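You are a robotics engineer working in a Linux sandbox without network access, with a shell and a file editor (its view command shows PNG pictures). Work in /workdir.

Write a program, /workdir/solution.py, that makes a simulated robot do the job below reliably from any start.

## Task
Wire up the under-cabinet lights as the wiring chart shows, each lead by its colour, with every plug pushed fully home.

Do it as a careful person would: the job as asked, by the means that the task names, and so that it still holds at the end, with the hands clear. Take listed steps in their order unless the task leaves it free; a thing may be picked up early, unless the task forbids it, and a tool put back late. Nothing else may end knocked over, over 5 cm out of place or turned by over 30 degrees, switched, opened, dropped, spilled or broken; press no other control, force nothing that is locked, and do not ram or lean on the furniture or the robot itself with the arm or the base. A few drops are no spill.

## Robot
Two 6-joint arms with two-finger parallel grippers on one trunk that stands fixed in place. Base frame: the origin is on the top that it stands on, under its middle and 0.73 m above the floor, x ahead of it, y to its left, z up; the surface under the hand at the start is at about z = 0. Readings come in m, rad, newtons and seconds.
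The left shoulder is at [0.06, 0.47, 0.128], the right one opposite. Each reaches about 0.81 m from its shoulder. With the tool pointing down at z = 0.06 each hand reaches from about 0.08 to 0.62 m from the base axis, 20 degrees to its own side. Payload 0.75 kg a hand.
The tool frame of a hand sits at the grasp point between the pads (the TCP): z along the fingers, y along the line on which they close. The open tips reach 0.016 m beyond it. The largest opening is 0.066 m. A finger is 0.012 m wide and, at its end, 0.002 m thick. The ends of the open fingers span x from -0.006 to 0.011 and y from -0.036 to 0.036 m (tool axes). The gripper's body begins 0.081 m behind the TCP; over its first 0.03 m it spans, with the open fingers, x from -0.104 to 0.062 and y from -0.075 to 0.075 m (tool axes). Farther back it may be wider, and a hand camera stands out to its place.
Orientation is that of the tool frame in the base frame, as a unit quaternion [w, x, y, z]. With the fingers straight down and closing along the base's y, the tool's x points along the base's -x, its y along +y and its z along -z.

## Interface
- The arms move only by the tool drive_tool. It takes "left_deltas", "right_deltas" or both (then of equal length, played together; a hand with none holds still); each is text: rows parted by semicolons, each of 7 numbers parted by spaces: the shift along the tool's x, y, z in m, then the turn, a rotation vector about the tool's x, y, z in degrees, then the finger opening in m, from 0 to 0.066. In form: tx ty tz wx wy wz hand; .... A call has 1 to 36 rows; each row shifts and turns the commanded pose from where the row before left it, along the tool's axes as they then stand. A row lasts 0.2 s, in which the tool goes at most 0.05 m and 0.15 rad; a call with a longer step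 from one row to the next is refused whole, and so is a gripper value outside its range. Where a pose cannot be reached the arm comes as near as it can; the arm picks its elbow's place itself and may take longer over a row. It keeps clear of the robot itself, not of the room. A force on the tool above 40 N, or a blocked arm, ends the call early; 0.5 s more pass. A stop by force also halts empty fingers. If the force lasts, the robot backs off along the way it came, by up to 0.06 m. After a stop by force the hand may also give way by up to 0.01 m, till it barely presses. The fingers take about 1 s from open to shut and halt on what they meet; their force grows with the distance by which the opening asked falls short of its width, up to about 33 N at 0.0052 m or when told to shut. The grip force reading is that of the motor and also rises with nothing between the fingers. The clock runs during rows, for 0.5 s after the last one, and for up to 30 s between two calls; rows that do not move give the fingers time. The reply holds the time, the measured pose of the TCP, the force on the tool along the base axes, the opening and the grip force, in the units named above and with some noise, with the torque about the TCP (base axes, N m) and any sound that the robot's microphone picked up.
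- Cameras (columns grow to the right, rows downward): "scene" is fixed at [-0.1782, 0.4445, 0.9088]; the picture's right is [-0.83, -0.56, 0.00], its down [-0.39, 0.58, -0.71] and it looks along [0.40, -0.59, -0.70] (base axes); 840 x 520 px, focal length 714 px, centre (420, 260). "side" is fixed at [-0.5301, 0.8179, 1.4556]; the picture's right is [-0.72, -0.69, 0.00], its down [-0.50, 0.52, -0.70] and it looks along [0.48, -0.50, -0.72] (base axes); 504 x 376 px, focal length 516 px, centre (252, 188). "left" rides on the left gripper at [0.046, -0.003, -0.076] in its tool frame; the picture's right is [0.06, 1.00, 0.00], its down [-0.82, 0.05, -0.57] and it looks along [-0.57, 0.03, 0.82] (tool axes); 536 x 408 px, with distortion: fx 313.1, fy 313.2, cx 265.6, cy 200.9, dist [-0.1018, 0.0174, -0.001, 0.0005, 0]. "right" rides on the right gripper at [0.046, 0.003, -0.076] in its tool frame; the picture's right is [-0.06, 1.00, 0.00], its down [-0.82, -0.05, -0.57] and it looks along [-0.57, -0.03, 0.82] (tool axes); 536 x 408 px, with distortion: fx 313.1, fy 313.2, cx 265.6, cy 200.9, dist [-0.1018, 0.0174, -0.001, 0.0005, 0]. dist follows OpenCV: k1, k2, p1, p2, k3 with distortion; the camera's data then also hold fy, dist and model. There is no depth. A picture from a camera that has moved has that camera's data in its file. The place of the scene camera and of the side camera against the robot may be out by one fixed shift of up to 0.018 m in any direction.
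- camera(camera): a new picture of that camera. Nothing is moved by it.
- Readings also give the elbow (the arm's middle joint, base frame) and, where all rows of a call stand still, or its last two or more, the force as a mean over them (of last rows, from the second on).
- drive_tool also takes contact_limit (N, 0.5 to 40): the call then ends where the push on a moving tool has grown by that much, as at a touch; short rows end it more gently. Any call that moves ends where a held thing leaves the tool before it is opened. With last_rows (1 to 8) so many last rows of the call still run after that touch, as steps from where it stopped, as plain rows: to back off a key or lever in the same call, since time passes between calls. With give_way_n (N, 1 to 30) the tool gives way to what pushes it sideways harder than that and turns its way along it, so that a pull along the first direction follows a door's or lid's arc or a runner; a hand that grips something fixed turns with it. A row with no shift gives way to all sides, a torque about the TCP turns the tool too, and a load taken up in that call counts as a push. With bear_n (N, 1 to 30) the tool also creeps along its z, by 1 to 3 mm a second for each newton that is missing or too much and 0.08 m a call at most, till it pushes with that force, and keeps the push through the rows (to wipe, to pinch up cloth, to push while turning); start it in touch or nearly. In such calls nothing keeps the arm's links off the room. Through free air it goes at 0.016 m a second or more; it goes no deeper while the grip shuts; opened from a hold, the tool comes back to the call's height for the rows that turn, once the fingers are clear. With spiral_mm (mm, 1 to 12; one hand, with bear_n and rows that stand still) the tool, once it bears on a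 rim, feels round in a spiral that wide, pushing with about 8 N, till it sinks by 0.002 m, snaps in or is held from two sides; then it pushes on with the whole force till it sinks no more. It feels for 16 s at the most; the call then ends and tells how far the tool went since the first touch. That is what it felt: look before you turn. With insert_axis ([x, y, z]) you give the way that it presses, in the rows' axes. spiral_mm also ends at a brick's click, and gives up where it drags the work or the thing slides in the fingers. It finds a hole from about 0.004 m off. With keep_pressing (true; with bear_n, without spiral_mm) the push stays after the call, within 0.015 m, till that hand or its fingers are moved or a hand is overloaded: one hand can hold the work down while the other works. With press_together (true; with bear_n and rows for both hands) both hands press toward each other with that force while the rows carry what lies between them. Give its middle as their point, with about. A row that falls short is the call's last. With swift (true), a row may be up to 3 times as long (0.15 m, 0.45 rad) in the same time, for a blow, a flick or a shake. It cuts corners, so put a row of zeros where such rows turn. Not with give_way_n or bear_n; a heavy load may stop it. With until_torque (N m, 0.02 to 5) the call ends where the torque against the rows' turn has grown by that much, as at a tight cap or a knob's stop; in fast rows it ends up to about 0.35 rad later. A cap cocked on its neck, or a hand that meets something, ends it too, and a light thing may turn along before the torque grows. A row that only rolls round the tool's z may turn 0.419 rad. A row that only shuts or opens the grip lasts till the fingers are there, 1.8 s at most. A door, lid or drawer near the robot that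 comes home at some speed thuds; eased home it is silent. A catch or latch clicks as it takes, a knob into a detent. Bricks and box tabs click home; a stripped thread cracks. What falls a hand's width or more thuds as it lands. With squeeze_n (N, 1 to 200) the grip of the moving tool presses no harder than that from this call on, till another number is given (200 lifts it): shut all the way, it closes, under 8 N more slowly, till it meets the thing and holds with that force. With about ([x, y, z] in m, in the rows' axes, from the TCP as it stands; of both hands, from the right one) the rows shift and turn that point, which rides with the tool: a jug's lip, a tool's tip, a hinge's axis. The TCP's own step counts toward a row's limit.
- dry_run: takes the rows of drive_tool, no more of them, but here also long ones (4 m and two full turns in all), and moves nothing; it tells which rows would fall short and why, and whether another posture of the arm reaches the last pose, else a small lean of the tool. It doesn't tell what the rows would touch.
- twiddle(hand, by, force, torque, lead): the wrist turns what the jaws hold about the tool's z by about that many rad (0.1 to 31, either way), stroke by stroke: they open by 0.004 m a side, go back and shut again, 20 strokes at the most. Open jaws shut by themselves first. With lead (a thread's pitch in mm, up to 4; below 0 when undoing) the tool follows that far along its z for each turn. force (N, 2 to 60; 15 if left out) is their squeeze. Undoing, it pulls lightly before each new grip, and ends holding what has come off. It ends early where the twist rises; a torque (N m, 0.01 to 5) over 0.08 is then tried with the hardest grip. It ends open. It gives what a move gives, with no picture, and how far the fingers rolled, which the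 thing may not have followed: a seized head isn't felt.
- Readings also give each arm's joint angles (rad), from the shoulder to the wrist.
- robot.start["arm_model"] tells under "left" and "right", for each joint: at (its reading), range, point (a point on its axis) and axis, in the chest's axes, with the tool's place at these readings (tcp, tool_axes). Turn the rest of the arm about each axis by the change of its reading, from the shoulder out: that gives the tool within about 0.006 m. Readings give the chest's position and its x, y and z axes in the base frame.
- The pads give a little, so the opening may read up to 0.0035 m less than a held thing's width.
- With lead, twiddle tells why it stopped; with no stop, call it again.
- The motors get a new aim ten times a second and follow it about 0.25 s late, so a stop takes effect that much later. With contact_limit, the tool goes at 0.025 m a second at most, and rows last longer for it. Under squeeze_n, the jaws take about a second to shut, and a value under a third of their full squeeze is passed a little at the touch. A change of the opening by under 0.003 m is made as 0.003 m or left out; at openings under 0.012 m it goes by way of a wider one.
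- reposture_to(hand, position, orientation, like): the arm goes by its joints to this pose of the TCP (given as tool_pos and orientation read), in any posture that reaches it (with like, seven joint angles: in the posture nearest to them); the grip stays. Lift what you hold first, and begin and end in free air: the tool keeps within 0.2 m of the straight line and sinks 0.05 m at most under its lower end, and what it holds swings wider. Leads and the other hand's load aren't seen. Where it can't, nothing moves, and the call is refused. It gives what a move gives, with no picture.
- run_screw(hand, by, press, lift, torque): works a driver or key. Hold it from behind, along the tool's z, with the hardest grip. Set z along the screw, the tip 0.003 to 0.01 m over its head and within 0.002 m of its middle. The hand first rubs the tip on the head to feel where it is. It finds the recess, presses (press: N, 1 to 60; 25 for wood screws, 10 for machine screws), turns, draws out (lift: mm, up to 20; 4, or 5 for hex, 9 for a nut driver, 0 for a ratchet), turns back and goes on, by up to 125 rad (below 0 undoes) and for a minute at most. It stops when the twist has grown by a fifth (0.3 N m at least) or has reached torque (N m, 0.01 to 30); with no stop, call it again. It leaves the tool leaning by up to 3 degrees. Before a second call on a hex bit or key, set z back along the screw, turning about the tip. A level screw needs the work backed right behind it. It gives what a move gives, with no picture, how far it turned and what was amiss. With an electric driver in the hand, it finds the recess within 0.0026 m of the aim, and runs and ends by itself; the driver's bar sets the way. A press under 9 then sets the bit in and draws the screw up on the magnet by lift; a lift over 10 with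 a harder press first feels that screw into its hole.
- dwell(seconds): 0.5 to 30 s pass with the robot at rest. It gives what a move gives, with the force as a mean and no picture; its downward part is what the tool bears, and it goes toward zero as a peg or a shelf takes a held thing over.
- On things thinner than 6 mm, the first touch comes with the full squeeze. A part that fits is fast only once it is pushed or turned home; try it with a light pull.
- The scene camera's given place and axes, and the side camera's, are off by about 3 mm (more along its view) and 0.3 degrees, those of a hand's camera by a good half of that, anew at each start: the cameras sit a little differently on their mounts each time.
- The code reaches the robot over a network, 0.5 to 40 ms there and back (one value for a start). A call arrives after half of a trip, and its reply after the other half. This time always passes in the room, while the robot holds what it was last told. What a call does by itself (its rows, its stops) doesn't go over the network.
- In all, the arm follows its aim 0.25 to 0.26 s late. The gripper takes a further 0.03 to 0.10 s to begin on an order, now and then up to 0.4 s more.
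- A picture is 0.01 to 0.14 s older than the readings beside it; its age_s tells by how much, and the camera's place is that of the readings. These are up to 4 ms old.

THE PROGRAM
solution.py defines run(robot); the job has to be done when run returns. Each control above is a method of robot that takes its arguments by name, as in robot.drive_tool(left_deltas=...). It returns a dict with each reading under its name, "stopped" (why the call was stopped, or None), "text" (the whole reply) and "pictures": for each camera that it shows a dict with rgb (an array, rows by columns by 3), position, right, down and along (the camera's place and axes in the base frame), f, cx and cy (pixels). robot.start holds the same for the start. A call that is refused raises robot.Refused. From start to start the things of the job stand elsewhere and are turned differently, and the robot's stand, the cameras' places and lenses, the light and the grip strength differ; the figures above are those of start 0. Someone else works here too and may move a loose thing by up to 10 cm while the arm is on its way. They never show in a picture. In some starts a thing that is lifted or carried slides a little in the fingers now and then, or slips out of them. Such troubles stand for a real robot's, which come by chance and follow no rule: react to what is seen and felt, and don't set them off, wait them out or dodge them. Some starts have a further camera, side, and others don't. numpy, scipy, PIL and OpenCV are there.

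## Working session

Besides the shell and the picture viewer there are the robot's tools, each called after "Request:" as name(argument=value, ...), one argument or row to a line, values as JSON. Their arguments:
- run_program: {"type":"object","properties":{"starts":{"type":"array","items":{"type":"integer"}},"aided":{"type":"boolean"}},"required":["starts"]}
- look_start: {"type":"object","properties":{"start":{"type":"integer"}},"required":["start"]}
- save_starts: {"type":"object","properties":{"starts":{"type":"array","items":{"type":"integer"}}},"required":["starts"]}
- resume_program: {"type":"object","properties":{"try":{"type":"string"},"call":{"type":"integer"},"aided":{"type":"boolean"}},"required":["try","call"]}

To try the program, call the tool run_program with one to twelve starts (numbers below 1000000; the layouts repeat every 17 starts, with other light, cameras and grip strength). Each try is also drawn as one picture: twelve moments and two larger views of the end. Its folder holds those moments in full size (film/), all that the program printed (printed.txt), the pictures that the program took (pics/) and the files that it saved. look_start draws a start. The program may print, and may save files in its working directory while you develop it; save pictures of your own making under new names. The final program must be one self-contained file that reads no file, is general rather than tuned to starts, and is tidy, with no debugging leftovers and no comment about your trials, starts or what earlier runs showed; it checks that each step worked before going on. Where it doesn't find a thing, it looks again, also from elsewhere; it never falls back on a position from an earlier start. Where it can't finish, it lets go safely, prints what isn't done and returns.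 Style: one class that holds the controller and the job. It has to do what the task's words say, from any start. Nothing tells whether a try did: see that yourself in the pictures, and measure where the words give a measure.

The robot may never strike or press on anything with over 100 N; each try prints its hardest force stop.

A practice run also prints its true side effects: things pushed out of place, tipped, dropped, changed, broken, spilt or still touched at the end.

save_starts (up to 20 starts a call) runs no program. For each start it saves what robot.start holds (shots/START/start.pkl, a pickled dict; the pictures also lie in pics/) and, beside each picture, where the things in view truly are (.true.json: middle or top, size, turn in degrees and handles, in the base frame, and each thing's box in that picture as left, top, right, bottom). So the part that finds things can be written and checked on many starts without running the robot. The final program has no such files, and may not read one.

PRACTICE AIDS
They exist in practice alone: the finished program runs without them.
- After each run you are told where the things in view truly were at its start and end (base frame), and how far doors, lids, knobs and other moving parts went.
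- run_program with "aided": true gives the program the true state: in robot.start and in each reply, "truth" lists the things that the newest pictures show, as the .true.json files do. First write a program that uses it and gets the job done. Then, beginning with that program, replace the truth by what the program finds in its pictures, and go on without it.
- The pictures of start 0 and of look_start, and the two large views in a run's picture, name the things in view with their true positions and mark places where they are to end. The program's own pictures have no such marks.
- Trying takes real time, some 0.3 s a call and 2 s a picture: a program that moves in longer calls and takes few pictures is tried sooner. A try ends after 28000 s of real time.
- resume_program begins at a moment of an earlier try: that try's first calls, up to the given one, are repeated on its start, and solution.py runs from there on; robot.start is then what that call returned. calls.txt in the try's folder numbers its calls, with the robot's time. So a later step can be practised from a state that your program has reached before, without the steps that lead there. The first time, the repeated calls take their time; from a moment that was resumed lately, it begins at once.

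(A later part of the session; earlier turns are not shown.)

```bash
cd /workdir && ls && wc -l src/* && cat src/a_geom.py
```

```text
ba.pkl
ba2.pkl
build.py
cal1.py
cal2.py
cal3.py
dev
explib.py
g0.py
k1.py
k2.py
k3.py
kin.py
lib.py
m2.py
mont.py
params.pkl
params2.pkl
pics
poses.pkl
pv.py
rail.py
runs
shots
solution.py
src
start0
t1.py
t10.py
t11.py
t12.py
t13.py
t14.py
t15.py
t16.py
t17.py
t18.py
t19.py
t2.py
t20.py
t21.py
t3.py
t4.py
t5.py
t6.py
t7.py
t8.py
t9.py
v
views005.pkl
vis.py
vw.py
z.py
  227 src/a_geom.py
  318 src/b_vision.py
  129 src/b_wtable.py
  270 src/c_control.py
  288 src/d_job.py
    4 src/z_run.py
 1236 total
"""Wire up the under-cabinet lights: five leads, ten plugs, each pushed fully home.

All places are kept in the rail's frame: x runs into the sockets from the devices' front
faces, y along the rail to the robot's left, z up from the table.  A plug's frame has its
origin in the middle of the plug's body and x toward the pin.
"""
from itertools import product
from types import SimpleNamespace as Record

import cv2
import numpy as np
from scipy import ndimage
from scipy.spatial.transform import Rotation

# The wiring chart: lead colour -> its two sockets, the left one first.
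CHART = {
    "black": ("supply out", "dimmer in"),
    "white": ("dimmer out", "splitter in"),
    "red": ("splitter A", "range light"),
    "blue": ("splitter B", "sink light"),
    "yellow": ("splitter C", "pantry light"),
}
LEAD_FOR = {socket: colour for colour, sockets in CHART.items() for socket in sockets}

# The rail and its devices: (low corner, high corner, edge radius, colour).
WOOD, TABLE = (140, 110, 62), (125, 128, 132)
DARK, GREY, WHITE = (22, 22, 24), (95, 100, 110), (200, 200, 200)
RAIL_PARTS = [
    ((-0.0008, -0.3284, 0.0014), (0.0793, 0.3658, 0.0118), 0.0003, WOOD),
    ((0.0, 0.2347, 0.0118), (0.0605, 0.3496, 0.0481), 0.0046, DARK),
    ((0.0, 0.1419, 0.0118), (0.0556, 0.2221, 0.0472), 0.0046, GREY),
    ((0.0, -0.0424, 0.0118), (0.0509, 0.1226, 0.0461), 0.0046, DARK),
    ((0.0, -0.1273, 0.012), (0.0691, -0.0587, 0.0467), 0.0046, WHITE),
    ((0.0, -0.2193, 0.012), (0.0691, -0.1507, 0.0467), 0.0046, WHITE),
    ((0.0, -0.3113, 0.012), (0.0691, -0.2427, 0.0467), 0.0046, WHITE),
]
RAIL = Record(**{key: np.array(values, float)
                 for key, values in zip(("lo", "hi", "radius", "colour"), zip(*RAIL_PARTS))})
SOCKET_HEIGHT, HOLE_RADIUS, RING_RADIUS = 0.026, 0.00325, 0.004
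SOCKETS = {name: np.array([0.0, y, SOCKET_HEIGHT]) for name, y in {
    "supply out": 0.277, "dimmer in": 0.202, "dimmer out": 0.162,
    "splitter in": 0.100, "splitter A": 0.060, "splitter B": 0.020, "splitter C": -0.020,
    "sink light": -0.093, "range light": -0.185, "pantry light": -0.277}.items()}

# A plug: a square body, the pin ahead of it and a conical strain relief behind it.
HALF_LENGTH, HALF_WIDTH, PIN_LENGTH = 0.013, 0.006, 0.010
BODY = Record(lo=-np.array([[0.0134, 0.00595, 0.00595]]), hi=np.array([[0.0133, 0.00595, 0.00595]]),
              radius=np.array([0.0015]))
RELIEF = ((-0.013, 0.00445), (-0.023, 0.00297))
TIP = np.array([HALF_LENGTH + PIN_LENGTH, 0.0, 0.0])
PLUG_PARTS = [np.array([signs * (BODY.hi[0] - 0.0008 * (1 - axis))
                        for signs in product((1, -1), repeat=3) for axis in np.eye(3)])]
PLUG_PARTS += [np.array([(x, r * np.cos(a), r * np.sin(a)) for x, r in ends for a in np.arange(12) * np.pi / 6])
               for ends in (RELIEF, ((-0.023, 0.0018), (-0.038, 0.0018)), ((0.013, 0.0028), (0.023, 0.0028)))]
# The mix of R, G and B in which a lead stands out.
HUES = {"red": (1, -0.5, -0.5), "blue": (-1, 0, 1), "yellow": (0.5, 0.5, -1),
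        "white": (0.1, 0.3, 0.6), "black": (-0.34, -0.33, -0.33)}

# The outline of a finger as the hand's camera sees it (tool axes, y from the pad outward).
FINGER = np.array([[0.0157, 0.0264, -0.027], [0.0085, 0.0027, 0.016], [0.0085, 0, 0.016], [-0.0012, 0, 0.016],
                   [-0.025, 0.006, -0.055], [-0.033, 0.008, -0.075], [-0.033, 0.09, -0.075],
                   [0.0157, 0.09, -0.027]])
PAD_MIDDLE, FINGER_HEEL, FINGER_END = 0.0037, 0.0085, 0.016
OPEN, NARROW = 0.066, 0.024
JOINTS = [0, 1, 3, 4, 5, 6]
STIFFNESS = np.array([45.0, 265.0, 227.0, 45.0, 260.0, 45.0])

# What the hand keeps clear of: the chart, and (in the base frame) the plumbing parts on the left.
CHART_BOX = ((0.095, -0.4, 0.0), (0.3, 0.4, 0.18))
PLUMBING = np.array([((0.22, 0.208, 0.0), (0.37, 0.9, 0.105)), ((0.22, 0.215, 0.0), (0.7, 0.9, 0.06)),
                     ((0.22, 0.3, 0.0), (0.7, 0.9, 0.105))])


# ---------------------------------------------------------------- poses and kinematics

def pose(rotation=np.eye(3), place=(0, 0, 0)):
    matrix = np.eye(4)
    matrix[:3, :3], matrix[:3, 3] = rotation, place
    return matrix


def turn(axes, angles):
    return Rotation.from_euler(axes, angles, degrees=True).as_matrix()


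def nearest_rotation(columns):
    left, _, right = np.linalg.svd(np.column_stack(columns))
    return left @ right


def inv(matrix):
    return pose(matrix[:3, :3].T, -matrix[:3, :3].T @ matrix[:3, 3])


def twist(vector):
    return pose(cv2.Rodrigues(np.array(vector[3:6], float))[0], vector[:3])


def untwist(matrix):
    return np.r_[matrix[:3, 3], Rotation.from_matrix(matrix[:3, :3]).as_rotvec()]


def apply(matrix, points):
    return np.asarray(points) @ matrix[:3, :3].T + matrix[:3, 3]


def shifted(matrix, by):
    return pose(place=by) @ matrix


def unit(vectors):
    return vectors / (np.linalg.norm(vectors, axis=-1, keepdims=True) + 1e-12)


def heading(matrix):
    """Where a frame's x axis points on the table, in degrees."""
    return np.degrees(np.arctan2(matrix[1, 0], matrix[0, 0]))


def tool_pose(place, yaw=0.0, tilt=0.0):
    """Fingers down, leaning forward by tilt, the whole turned by yaw."""
    return pose(turn("ZY", [yaw, -tilt]) @ np.diag([-1.0, 1.0, -1.0]), place)


def make_chain(model, chest):
    points = np.array(model["point"])[JOINTS] + chest
    chain = Record(at=np.array(model["at"])[JOINTS], range=np.array(model["range"])[JOINTS],
                   axes=unit(np.array(model["axis"])[JOINTS]), points=points,
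                   tool=pose(nearest_rotation(model["tool_axes"]), np.array(model["tcp"]) + chest),
                   shoulder=points[1], wrist=points[4])
    chain.upper = np.linalg.norm(points[2] - points[1])
    chain.fore = np.linalg.norm(points[4] - points[2])
    chain.wrist_in_tool = apply(inv(chain.tool), chain.wrist)
    straight = forward(chain, chain.at * [1, 1, 1, 0, 0, 0])
    chain.roll_signs = np.sign([chain.axes[3] @ straight[:3, 2], chain.axes[5] @ chain.tool[:3, 2]])
    return chain


def forward(chain, joints):
    total = np.eye(4)
    for axis, point, angle in zip(chain.axes, chain.points, joints - chain.at):
        rotation = cv2.Rodrigues(axis * angle)[0]
        total = total @ pose(rotation, point - rotation @ point)
    return total @ chain.tool


def arm_angles(chain, wrist):
    """Azimuth, upper arm's fall and elbow's bend that put the wrist at that place."""
    offset = wrist - chain.shoulder
    span = np.linalg.norm(offset)
    bend = (span ** 2 - chain.upper ** 2 - chain.fore ** 2) / (2 * chain.upper * chain.fore)
    rise = (span ** 2 + chain.upper ** 2 - chain.fore ** 2) / (2 * chain.upper * span)
    return np.array([np.arctan2(offset[1], offset[0]) * np.sign(chain.axes[0, 2]),
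                     -np.arcsin(offset[2] / span) - np.arccos(np.clip(rise, -1, 1)),
                     np.arccos(np.clip(bend, -1, 1))])


def backward(chain, tool):
    """The joint angles for a tool pose, with the elbow up and the wrist bent down."""
    joints = ideal_backward(chain, tool)
    return 2 * joints - ideal_backward(chain, forward(chain, joints))


def ideal_backward(chain, tool):
    joints = np.zeros(6)
    joints[:3] = (chain.at[:3] + arm_angles(chain, apply(tool, chain.wrist_in_tool))
                  - arm_angles(chain, chain.wrist))
    rest = forward(chain, joints)[:3, :3].T @ tool[:3, :3]
    joints[3] = chain.roll_signs[0] * np.arctan2(rest[1, 2], rest[0, 2])
    joints[4] = np.arccos(np.clip(rest[2, 2], -1, 1))
    joints[5] = chain.roll_signs[1] * np.arctan2(rest[2, 1], -rest[2, 0])
    return joints


def jacobian(function, at, step=1e-5):
    value = function(at)
    return np.column_stack([(function(at + step * e) - value) / step for e in np.eye(len(at))])


def grasp(tilt, along=0.0, clearance=0.0):
    """The hand's pose in a lying plug's frame, with the finger ends just over the table."""
    sin, cos = np.sin(np.radians(tilt)), np.cos(np.radians(tilt))
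    height = clearance - HALF_WIDTH + FINGER_END * cos + FINGER_HEEL * sin
    return tool_pose((along + PAD_MIDDLE / cos - height * sin / cos, 0, height), 0, tilt)


def lying(x, y, yaw):
    return pose(turn("z", yaw), (x, y, HALF_WIDTH))


def seated(socket, depth=PIN_LENGTH):
    """A plug's pose with its pin that deep in a socket."""
    return pose(place=SOCKETS[socket] - TIP + [depth, 0, 0])


def apart(a, b):
    return np.linalg.norm(a[:2, 3] - b[:2, 3])


def withdrawn(tool, by):
    return tool @ pose(place=(0, 0, -by))


def hand_points(opening):
    """Points on the fingers and on the gripper's body."""
    fingers = [(x, side * (opening / 2 + y), FINGER_END - rise)
               for rise in np.arange(0, 0.06, 0.004) for side in (1, -1)
               for x in np.linspace(FINGER[3, 0] - 0.335 * rise, FINGER_HEEL + 0.17 * rise, 4)
               for y in np.linspace(0, min(0.0027 + 0.55 * rise, 0.028), 3)]
    bar = product(np.linspace(-0.03, 0.03, 4), np.linspace(-0.075, 0.075, 11), (-0.081, -0.111))
    spine = product(np.linspace(-0.11, 0.065, 11), (-0.025, 0, 0.025), (-0.081, -0.111))
    camera = product((0.035, 0.065), (-0.02, 0.02), (-0.068,))
    return np.array([*fingers, *bar, *spine, *camera])


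HAND = hand_points(NARROW)


def plug_box(socket):
    return SOCKETS[socket] + [(-0.036, -HALF_WIDTH, -HALF_WIDTH), (0, HALF_WIDTH, HALF_WIDTH)]


def gap_to(tool, boxes):
    """How near the hand comes to the boxes."""
    low, high = np.moveaxis(np.array(boxes), 1, 0)
    points = apply(tool, HAND)[:, None]
    return np.maximum(low - points, points - high).max(2).min()
```

```bash
cd /workdir && cat src/c_control.py
```

```text
# ---------------------------------------------------------------- the controller and the job

# An arm's calibration: the base's x, y, z and yaw in the rail's frame, the joints' fixed
# offsets, the camera's error on its mount and the joints' play, which changes as they move.
BASE, OFFSET, MOUNT, PLAY = slice(0, 4), slice(4, 10), slice(10, 16), slice(16, 22)
SPREAD = np.r_[0.02, 0.02, 0.002, np.radians([2.0, 0.7, 0.7, 0.7, 3.5, 3.5, 3.5]),
               0.002, 0.002, 0.002, np.radians([0.25] * 3), np.radians([0.3] * 6)]

# How far a plug may be from where it is expected: lying, in the fingers and in its socket.
LYING_SPREAD = np.r_[0.008, 0.008, 0.0012, np.radians([3.0, 3.0, 8.0])]
HELD_SPREAD = np.r_[0.003, 0.001, 0.002, np.radians([0.7, 1.5, 0.7])]
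SEATED_SPREAD = np.r_[0.004, 0.0005, 0.0005, np.radians([2.0, 1.0, 1.0])]
# Where to look for loose plugs: x, y and how late to try the place.
STATIONS = ([(-0.19, y, 0.0) for y in np.linspace(-0.28, 0.34, 5)]
            + [(-0.11, y, 0.5) for y in np.linspace(-0.35, 0.27, 5)]
            + [(-0.29, y, 1.0) for y in np.linspace(-0.2, 0.27, 4)] + [(-0.17, 0.43, 2.0)])
TILTS = (25, 20, 30, 15, 35, 10, 40)
MARGIN = 0.003


class Wiring:
    def __init__(self, robot):
        self.robot = robot
        self.now = robot.start
        self.arms = {name: self.make_arm(name) for name in ("right", "left")}
        self.working = None
        self.filled = set()
        self.loose = []
        self.failures = []
        self.bare = np.zeros(GRID.shape[:2], bool)

    # ------------------------------------------------------------ the arms

    def make_arm(self, name):
        start = self.robot.start
        arm = Record(name=name, opening=OPEN, lag=np.zeros((2, 6)), calibrated=False, held=None,
                     chain=make_chain(start["arm_model"][name], np.array(start["chest position"])),
                     state=np.zeros(len(SPREAD)), covariance=np.diag(SPREAD ** 2))
        self.take_readings(arm)
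        arm.command, arm.joints_at_look = arm.read, arm.joints
        view = make_view(start["pictures"][name])
        arm.mount = inv(arm.read) @ view.given
        arm.rest = tool_pose((0.32, np.sign(arm.chain.shoulder[1]) * 0.42, 0.3), 0, 0)
        self.measure_fingers(arm, view)
        return arm

    def take_readings(self, arm):
        w, x, y, z = self.now[arm.name + "_orientation"]
        arm.read = pose(Rotation.from_quat([x, y, z, w]).as_matrix(), self.now[arm.name + "_tool_pos"])
        arm.joints = np.array(self.now[arm.name + "_joint angles"])[JOINTS]
        arm.force = np.array(self.now[arm.name + "_force"])
        arm.gap = self.now[arm.name + "_opening"]

    @staticmethod
    def base(state):
        return twist(np.r_[state[:3], 0, 0, state[3]])

    def tool(self, arm, state=None):
        """Where the hand truly is."""
        state = arm.state if state is None else state
        return (self.base(state) @ forward(arm.chain, arm.joints + state[OFFSET] + state[PLAY])
                @ inv(forward(arm.chain, arm.joints)) @ arm.read)

    def mount(self, arm, state=None):
        return arm.mount @ twist((arm.state if state is None else state)[MOUNT])

    def joints_for(self, arm, tool):
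        """The joint readings at which the hand is truly at that pose."""
        return (backward(arm.chain, inv(self.base(arm.state)) @ tool)
                - arm.state[OFFSET] - arm.state[PLAY])

    @staticmethod
    def room(arm, joints):
        """How far the joints are from their stops, a straight elbow and a straight wrist."""
        low, high = arm.chain.range.T
        return min((joints - low).min(), (high - joints).min(), joints[2] - 0.3, joints[4] - 0.2)

    def drive(self, arm, path, opening=None):
        """Command the poses of the path, one a row; gives why it was stopped, if it was."""
        arm.opening = arm.opening if opening is None else opening
        for first in range(0, len(path), 36):
            rows = []
            for target in path[first:first + 36]:
                step = untwist(inv(arm.command) @ target)
                rows.append(" ".join("%.6f" % v for v in (*step[:3], *np.degrees(step[3:]), arm.opening)))
                arm.command = target
            self.now = self.robot.drive_tool(**{arm.name + "_deltas": ";".join(rows)})
            self.take_readings(arm)
            if self.now["stopped"] or "out of reach" in self.now["text"]:
                arm.command = arm.read
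                return self.now["stopped"] or "out of reach"
        return None

    def route(self, arm, start, goal, step=0.04):
        """Rows from one commanded pose to another: straight if the arm allows, else by its joints."""
        change = untwist(inv(start) @ goal)
        count = int(max(np.linalg.norm(change[:3]) / step, np.linalg.norm(change[3:]) / 0.13)) + 1
        path = [start @ twist(change * k / count) for k in range(count + 1)]
        joints = np.array([backward(arm.chain, target) for target in path])
        if (np.abs(np.diff(joints, axis=0)).max() < 0.3
                and all(self.room(arm, between) > -0.08 for between in joints[1:-1])):
            return path[1:]
        while True:
            path = [start] + [forward(arm.chain, between)
                              for between in np.linspace(joints[0], joints[-1], count + 1)[1:-1]] + [goal]
            steps = np.array([untwist(inv(a) @ b) for a, b in zip(path, path[1:])])
            if (np.linalg.norm(steps.reshape(-1, 2, 3), axis=2) <= [step, 0.13]).all():
                return path[1:]
            count += 1

    def aim(self, arm, tool):
        """The command that brings the hand to a pose, allowing for the joints' friction."""
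        goal, present = self.joints_for(arm, tool), backward(arm.chain, arm.read)
        held = backward(arm.chain, arm.command) - present
        lag = np.where(goal > present, arm.lag[1], arm.lag[0])
        return forward(arm.chain, goal + np.where(np.abs(goal - present) < 0.001, held, lag))

    def move(self, arm, *tools, opening=None, step=0.04, free=True):
        """Move the hand through the poses, and learn how far its joints trail their commands."""
        before, path = backward(arm.chain, arm.read), [arm.command]
        for tool in tools[:-1]:
            path += self.route(arm, path[-1], forward(arm.chain, self.joints_for(arm, tool)), step)
        path += self.route(arm, path[-1], self.aim(arm, tools[-1]), step)
        stopped = self.drive(arm, path[1:] + path[-1:], opening)
        if free and not stopped:
            command, after = backward(arm.chain, arm.command), backward(arm.chain, arm.read)
            for joint, (moved, lag) in enumerate(zip(after - before, np.clip(command - after, -0.04, 0.04))):
                if abs(moved) > 0.0015 and len(tools) == 1:
                    arm.lag[int(moved > 0), joint] = lag
                arm.lag[:, joint] = min(arm.lag[0, joint], lag), max(arm.lag[1, joint], lag)
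        return stopped

    def settle(self, arm, tool, tolerance=0.001, tries=5):
        for _ in range(tries):
            error = untwist(inv(tool) @ self.tool(arm))
            if np.linalg.norm(error[:3]) < tolerance and np.linalg.norm(error[3:]) < 0.02:
                return
            self.move(arm, tool)

    def grip(self, arm, opening):
        self.drive(arm, [arm.command] * 2, opening)

    def travel(self, arm, goal, opening=None):
        """Take the empty hand to a pose, high enough to pass over the devices and the leads."""
        ends = [withdrawn(tool, 0.09 - tool[2, 3]) for tool in (self.tool(arm), goal) if tool[2, 3] < 0.08]
        self.move(arm, *ends, goal, opening=opening)

    def park(self, arm):
        self.travel(arm, self.base(arm.state) @ arm.rest, OPEN)

    def use(self, name):
        """Make an arm the working one, with the other out of its way."""
        arm = self.arms[name]
        if self.working is not arm:
            self.park(self.working)
            if not arm.calibrated:
                arm.state[BASE] = self.working.state[BASE]
            self.working = arm
            self.park(arm)
        if not arm.calibrated and not self.calibrate(arm):
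            raise RuntimeError("the %s hand's camera does not see the rail" % name)
        return arm

    # ------------------------------------------------------------ looking

    def find_rail(self):
        """Find the rail in the fixed cameras' pictures, or else from the right hand."""
        arm = self.working = self.arms["right"]
        pictures = [picture for name, picture in self.robot.start["pictures"].items() if name not in self.arms]
        for y in (-0.2, -0.05, -0.35, None):
            found = [find_rail_on_table(make_view(picture)) for picture in pictures]
            for rail, _ in sorted(found, key=lambda result: -result[1]):
                for each in self.arms.values():
                    each.state[BASE] = np.r_[inv(rail)[:3, 3], -np.radians(heading(rail))]
                if self.calibrate(arm):
                    return
            if y is not None:
                self.move(arm, self.base(arm.state) @ tool_pose((0.28, y, 0.3), 0, 5))
                pictures = [self.robot.camera(camera=arm.name)["pictures"][arm.name]]
        raise RuntimeError("the rail with the sockets is not in view")

    def calibrate(self, arm):
        """Look at the rail from three places; tells whether it was seen."""
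        first, second, close = (-0.1, 0.14, 0.03) if arm.name == "right" else (0.32, 0.22, 0.26)
        for y in (first, second):
            self.move(arm, tool_pose((-0.08, y, 0.22), 0, 20), opening=OPEN)
            self.look(arm)
        if arm.calibrated:
            self.move(arm, tool_pose((-0.07, close, 0.11), 0, 35))
            self.look(arm)
        return arm.calibrated

    def measure_fingers(self, arm, view):
        """Learn from the fingers' edges how the camera sits on the hand."""
        result = fit(view, lambda state: inv(self.mount(arm, state)), arm.state, arm.covariance,
                     lambda seen, reach: match_fingers(view, seen, reach, arm.gap), (24, 12, 6, 4, 3))
        arm.fingers_known = result.share > 0.75
        if arm.fingers_known:
            arm.state, arm.covariance = result.state, result.covariance

    def look(self, arm):
        """A picture from the hand; what it shows of the rail corrects the arm's calibration."""
        view = make_view(self.robot.camera(camera=arm.name)["pictures"][arm.name])
        arm.read = view.given @ inv(arm.mount)
        if not arm.fingers_known:
            self.measure_fingers(arm, view)
        if arm.held:
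            self.measure_held(arm, view)
        fingers = view.hidden = finger_mask(view, self.mount(arm), arm.gap, 3 if arm.fingers_known else 20)
        kept = np.ones(len(SPREAD))
        kept[PLAY] = 0.9 * np.exp(-np.abs(arm.joints - arm.joints_at_look).max() / 0.2)
        arm.joints_at_look = arm.joints
        arm.state = kept * arm.state
        arm.covariance = np.outer(kept, kept) * arm.covariance + np.diag((1 - kept ** 2) * SPREAD ** 2)

        def model(state):
            return inv(self.tool(arm, state) @ self.mount(arm, state))

        def matcher(seen, reach):
            return match_rail(view, seen, reach, [name for name in SOCKETS if name not in self.filled])

        for socket in self.filled:
            hide_plug(view, model(arm.state) @ seated(socket), 3)
        if arm.held:
            hide_plug(view, inv(self.mount(arm)) @ arm.held.pose, 2)
        start, reaches = None, (8, 4, 2)
        if not arm.calibrated:
            rough, _ = aim_at_rail(view, model(arm.state), 12)
            start, reaches = state_for(model, rough, arm.state, arm.covariance), (14, 10, 8, 6, 4, 2)
        result = fit(view, model, arm.state, arm.covariance, matcher, reaches, start)
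        view.located = result.share > (0.35 if arm.calibrated else 0.6) and result.support > 12 and result.surprise < 7
        if view.located:
            arm.state, arm.covariance, arm.calibrated = result.state, result.covariance, True
        view.pose, view.hidden = inv(model(arm.state)), fingers
        return view

    @staticmethod
    def fit_plug(view, seen, colour, spread, reaches, start=None):
        """Fit a plug near the pose at which the camera should see it."""
        return fit(view, lambda state: seen @ twist(state), np.zeros(6), np.diag(spread ** 2),
                   lambda at, reach: match_plug(view, at, reach, colour), reaches, start)

    def measure_held(self, arm, view):
        """See how the plug sits in the fingers."""
        held = arm.held
        result = self.fit_plug(view, inv(self.mount(arm)) @ held.gripped, held.colour, HELD_SPREAD,
                               (10, 6, 4, 2), untwist(inv(held.gripped) @ held.pose))
        held.seen = result.support > 20
        if held.seen:
            held.pose = held.gripped @ twist(result.state)

    def map_table(self, arm):
        view = self.look(arm)
        for socket in self.filled:
            hide_plug(view, inv(view.pose) @ seated(socket), 2)
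        table = table_map(view)
        self.bare[table.shown] = table.bare[table.shown]
        return table

    def viewpoint(self, arm, spot, distance):
        """A pose over a spot of the table, leaning toward the shoulder no more than reach demands."""
        spot = np.r_[spot[:2], 0.0]
        axis = unit(np.cross([0, 0, 1], apply(self.base(arm.state), arm.chain.shoulder) - spot))
        for lean in np.radians(np.arange(0, 46, 5)):
            tool = twist(np.r_[spot, lean * axis]) @ tool_pose((0, 0, distance), 0, -10)
            if self.room(arm, self.joints_for(arm, tool)) > 0.1:
                return tool
        return None
```

```bash
cd /workdir && cat src/d_job.py src/z_run.py
```

```text
    def survey(self):
        """Find the loose plugs, looking first where they were last seen."""
        wanted = {colour: len(set(sockets) - self.filled) for colour, sockets in CHART.items()}
        stations, found = list(STATIONS), []
        while stations:
            sure = [plug for plug in found if plug.score > 0.65]
            missing = [colour for colour in CHART if sum(plug.colour == colour for plug in sure) < wanted[colour]]
            if not missing:
                break
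            clues = [old.pose[1, 3] for old in self.loose if old.colour in missing
                     and not any(apart(old.pose, plug.pose) < 0.02 for plug in sure)]
            here = self.tool(self.working)[1, 3]
            station = min(stations, key=lambda s: s[2] + 0.2 * abs(s[1] - here)
                          + min((abs(s[1] - y) for y in clues), default=0))
            stations.remove(station)
            for name in (self.working.name, "right", "left"):
                if self.viewpoint(self.arms[name], station, 0.18) is not None:
                    arm = self.use(name)
                    self.travel(arm, self.viewpoint(arm, station, 0.18), OPEN)
                    table = self.map_table(arm)
                    seen = [plug for colour in missing for plug in find_plugs(table, colour)]
                    found = best_plugs(found + seen, wanted)
                    break
        self.loose = found

    def look_closely(self, arm, plug):
        """See a plug from straight above, and what lies beside it."""
        for shift in ((0, 0), (-0.025, 0.025), (-0.025, -0.025)):
            spot = np.minimum(plug.pose[:2, 3] + shift, [-0.06, 0.36])
            self.travel(arm, self.viewpoint(arm, spot, 0.11), OPEN)
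            table = self.map_table(arm)
            near = [other for other in find_plugs(table, plug.colour) if apart(other.pose, plug.pose) < 0.025]
            if near:
                best = max(near, key=lambda other: other.score)
                if best.score > plug.score - 0.1 or apart(best.pose, plug.pose) < 0.005:
                    plug.pose, plug.clutter = best.pose, best.clutter
                    return
        raise RuntimeError("the %s plug is no longer where it was" % plug.colour)

    # ------------------------------------------------------------ planning

    def strain(self, arm, tool):
        """A cost that grows as a pose, or the way to it, nears the end of the arm's reach."""
        room = min(self.room(arm, self.joints_for(arm, each)) for each in (tool, withdrawn(tool, 0.07)))
        return 4 * max(0.3 - room, 0) if room > 0.04 else np.inf

    def way_for(self, plug, target, arms):
        """The best arm and grasp to take a plug to a pose; its cost is infinite if there is none."""
        boxes = [CHART_BOX, *(part[:2] for part in RAIL_PARTS), *map(plug_box, self.filled),
                 *(PLUMBING + self.working.state[:3])]
        best = Record(cost=np.inf)
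        for arm, tilt in product(arms, TILTS):
            cost = abs(tilt - TILTS[0]) / 25 + 0.5 * (arm is not self.working)
            for end in (plug.pose, target):
                cost += self.strain(arm, end @ grasp(tilt)) if cost < best.cost else 0
            for along in PLACES:
                total = cost + 40 * abs(along - PLACES[0]) + 6 * plug.clutter[along]
                hold = grasp(tilt, along, 0.001)
                if total < best.cost and all(gap_to(end @ hold, boxes) > MARGIN for end in (plug.pose, target)):
                    best = Record(cost=total, arm=arm, hold=hold, target=target)
        return best

    @staticmethod
    def blocks(socket, plug):
        """Would a plug in that socket keep the fingers from a loose one?"""
        return gap_to(plug.pose @ grasp(25, -0.005), [plug_box(socket)]) < MARGIN + 0.002

    def choose(self):
        """The loose plug to take next, and its socket."""
        options = []
        for plug, socket in product(self.loose, set(SOCKETS) - self.filled):
            if plug.colour == LEAD_FOR[socket]:
                others = [other for other in self.loose if other is not plug]
                twins = [other for other in others if other.colour == plug.colour]
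                crossed = any((plug.pose[1, 3] > twin.pose[1, 3]) != (socket == CHART[plug.colour][0]) for twin in twins)
                cost = (min(self.way_for(plug, seated(socket), self.arms.values()).cost, 5)
                        + (0.5 + 6 * apart(plug.pose, seated(socket)) + 2 * crossed if twins else 0)
                        + 6 * sum(self.blocks(socket, other) for other in others)
                        + 3 * sum(apart(plug.pose, failure) < 0.02 for failure in self.failures)
                        + 20 * max(0.65 - plug.score, 0))
                options.append((cost, socket, plug))
        if not options:
            raise RuntimeError("no loose plug is in view")
        _, socket, plug = min(options, key=lambda option: option[:2])
        for other in self.loose:
            if other is not plug and self.blocks(socket, other):
                return other, min((name for name in CHART[other.colour] if name not in self.filled),
                                  key=lambda name: apart(seated(name), other.pose))
        return plug, socket

    def way_aside(self, plug, socket, arms):
        """A way to a free spot of the table from which the plug can go on to its socket."""
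        free = ndimage.uniform_filter(self.bare.astype(float), 45)
        spots = [lying(x, y, 0) for x, y in product((-0.09, -0.115, -0.14), np.arange(-0.3, 0.33, 0.02))]

        def cost(spot):
            column, row = cells(spot[:3, 3]).round().astype(int)
            return 2 * apart(spot, plug.pose) + apart(spot, seated(socket)) + 2 * (1 - free[row, column])

        for spot in sorted(spots, key=cost)[:40]:
            there = Record(pose=spot, clutter=dict.fromkeys(PLACES, 0))
            if apart(spot, plug.pose) > 0.03 and self.way_for(there, seated(socket), self.arms.values()).cost < 2:
                way = self.way_for(plug, spot, arms)
                if way.cost < np.inf:
                    return way
        return Record(cost=np.inf)

    def plan(self, plug, socket, arms):
        """A way to the socket, or else to a spot nearer to it or out of another plug's way."""
        way = Record(cost=np.inf)
        if not any(self.blocks(socket, other) for other in self.loose if other is not plug):
            way = self.way_for(plug, seated(socket), arms)
        direct = way.cost < np.inf
        if not direct:
            way = self.way_aside(plug, socket, arms)
        if way.cost == np.inf:
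            raise RuntimeError("the %s plug cannot be reached" % plug.colour)
        way.direct = direct
        return way

    # ------------------------------------------------------------ handling a plug

    def measure_lying(self, arm, plug, reaches):
        view = self.look(arm)
        result = self.fit_plug(view, inv(view.pose) @ plug.pose, plug.colour, LYING_SPREAD, reaches)
        if result.share < 0.4 or result.support < 25:
            raise RuntimeError("the %s plug is not under the hand" % plug.colour)
        measured = plug.pose @ twist(result.state)
        plug.pose = lying(*measured[:2, 3], heading(measured))
        return measured

    def pick(self, arm, plug, hold):
        """Take a lying plug by the sides of its body, and lift it."""
        self.travel(arm, withdrawn(plug.pose @ hold, 0.04), 0.04)
        self.measure_lying(arm, plug, (20, 14, 10, 6, 4, 2))
        for _ in range(3):
            self.move(arm, withdrawn(plug.pose @ hold, 0.016), opening=NARROW, step=0.01)
            measured = self.measure_lying(arm, plug, (8, 4, 2))
            if np.linalg.norm((withdrawn(plug.pose @ hold, 0.016) - self.tool(arm))[:3, 3]) < 0.003:
                break
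        self.move(arm, plug.pose @ hold, step=0.006, free=False)
        self.grip(arm, 0)
        offset = untwist(hold @ inv(self.tool(arm)) @ measured) * [1, 0, 1, 0, 1, 0]
        gripped = inv(hold) @ twist(offset)
        arm.held = Record(colour=plug.colour, gripped=gripped, pose=gripped)
        self.check_grip(arm)
        tip = apply(plug.pose, TIP)
        if any(abs(SOCKETS[socket][1] - tip[1]) < 0.03 for socket in self.filled) and tip[0] > -0.045:
            self.move(arm, shifted(self.tool(arm), [-0.045 - tip[0], 0, 0.004]), step=0.01, free=False)
        self.move(arm, withdrawn(self.tool(arm), 0.04), step=0.01)
        self.look_at_held(arm)

    def check_grip(self, arm):
        if arm.gap < 0.008:
            arm.held = None
            raise RuntimeError("the plug is not in the fingers")
        if arm.gap > 0.0128:
            raise RuntimeError("the fingers hold more than the plug")

    def look_at_held(self, arm):
        self.check_grip(arm)
        self.look(arm)
        if not arm.held.seen:
            raise RuntimeError("the plug does not sit well in the fingers")

    def carry(self, arm, target):
        """Take the held plug over the leads, to a place above and before the target."""
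        start = self.tool(arm) @ arm.held.pose
        ends = [pose(end[:3, :3], (min(end[0, 3], -0.055), end[1, 3], 0.055)) @ inv(arm.held.pose)
                for end in (start, target)]
        self.move(arm, *ends, step=0.02)

    def set_down(self, arm, target):
        self.carry(arm, target)
        for height in (0.015, 0.002):
            self.move(arm, shifted(target, [0, 0, height]) @ inv(arm.held.pose), step=0.01, free=height > 0.01)
        self.release(arm)

    def release(self, arm):
        self.grip(arm, NARROW)
        arm.held = None
        self.move(arm, withdrawn(self.tool(arm), 0.045), step=0.012)

    def tip(self, arm, socket):
        """Where the held plug's pin ends, from the socket's mouth."""
        return apply(self.tool(arm) @ arm.held.pose, TIP) - SOCKETS[socket]

    def holding(self, arm, socket, depth, aside=(0, 0)):
        """The hand's pose with the held plug's pin that deep in the socket."""
        return shifted(seated(socket, depth), np.r_[0, aside]) @ inv(arm.held.pose)

    def pressing(self, arm, tool, force):
        """The command with which the hand, held at that pose, pushes straight toward the rail."""
        pin = apply(arm.held.pose, TIP)
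        joints = self.joints_for(arm, tool)
        lever = jacobian(lambda at: apply(self.base(arm.state) @ forward(arm.chain, at + arm.state[OFFSET]), pin),
                         joints)[0]
        return forward(arm.chain, joints + arm.lag.mean(0) + force * lever / STIFFNESS)

    def enter(self, arm, socket):
        """Line the pin up with the socket and slide it in as far as it goes freely."""
        self.move(arm, self.holding(arm, socket, -0.02), step=0.015)
        for aside in 0.0012 * np.array([(0, 0), (0, 0), (0, 1), (0, -1), (1, 0), (-1, 0)]):
            self.look_at_held(arm)
            self.move(arm, self.holding(arm, socket, -0.009, aside), step=0.006)
            self.look_at_held(arm)
            for _ in range(6):
                self.move(arm, self.holding(arm, socket, -0.003, aside), step=0.004)
                self.look_at_held(arm)
                if np.linalg.norm(self.tip(arm, socket)[1:] - aside) < 0.0012:
                    break
            self.move(arm, self.holding(arm, socket, 0.006, aside), step=0.002, free=False)
            self.look_at_held(arm)
            tip = self.tip(arm, socket)
            if tip[0] > 0.0025 and np.linalg.norm(tip[1:]) < 0.0035:
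                return
            self.move(arm, self.holding(arm, socket, -0.014), step=0.005, free=False)
        raise RuntimeError("the pin does not find the socket '%s'" % socket)

    def push(self, arm, socket):
        """Push harder and harder till the plug snaps home, then ease off; tells whether it snapped."""
        start = self.tip(arm, socket)
        for force in range(3, 37, 3):
            tool = shifted(self.tool(arm), np.r_[0.001, (start - self.tip(arm, socket))[1:]])
            stopped = self.drive(arm, self.route(arm, arm.command, self.pressing(arm, tool, force)))
            snapped = "snap" in self.now["text"]
            if snapped or stopped or arm.gap < 0.008:
                break
        if not stopped:
            self.drive(arm, [self.pressing(arm, self.tool(arm), less) for less in np.linspace(force, 0, force // 3 + 2)])
        return snapped

    def depth_in(self, arm, socket):
        """How deep the plug is seen to sit in a socket; None if it is not there."""
        view = self.look(arm)
        result = self.fit_plug(view, inv(view.pose) @ seated(socket), LEAD_FOR[socket], SEATED_SPREAD, (10, 6, 4, 2))
        return PIN_LENGTH + result.state[0] if result.share > 0.35 and result.support > 20 else None

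    def insert(self, arm, socket):
        self.carry(arm, seated(socket))
        self.enter(arm, socket)
        self.filled.add(socket)
        snapped = self.push(arm, socket)
        self.release(arm)
        depth = self.depth_in(arm, socket)
        if not snapped and (depth is None or depth < 0.0085):
            raise RuntimeError("the plug did not go home in '%s'" % socket)

    def let_go(self):
        """Put down what the working hand holds, and lift it clear."""
        arm = self.working
        if arm.held:
            place = (self.tool(arm) @ arm.held.pose)[:3, 3]
            self.set_down(arm, lying(min(place[0], -0.085), place[1], 0))
        elif arm.opening < NARROW:
            self.release(arm)

    # ------------------------------------------------------------ the job

    def wire_one(self):
        """Take one loose plug to its socket, or a step nearer to it."""
        self.survey()
        plug, socket = self.choose()
        self.failures.append(plug.pose)
        arm = self.use(self.plan(plug, socket, self.arms.values()).arm.name)
        self.look_closely(arm, plug)
        way = self.plan(plug, socket, [arm])
        self.pick(arm, plug, way.hold)
        if way.direct:
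            self.insert(arm, socket)
            self.loose = [other for other in self.loose if other is not plug]
        else:
            self.set_down(arm, way.target)
            plug.pose = way.target
        self.failures.pop()

    def run(self):
        self.find_rail()
        for _ in range(24):
            if len(self.filled) == len(SOCKETS):
                break
            try:
                self.wire_one()
            except RuntimeError as trouble:
                print("Trying again:", trouble)
                self.let_go()
        self.park(self.working)


def run(robot):
    Wiring(robot).run()
```

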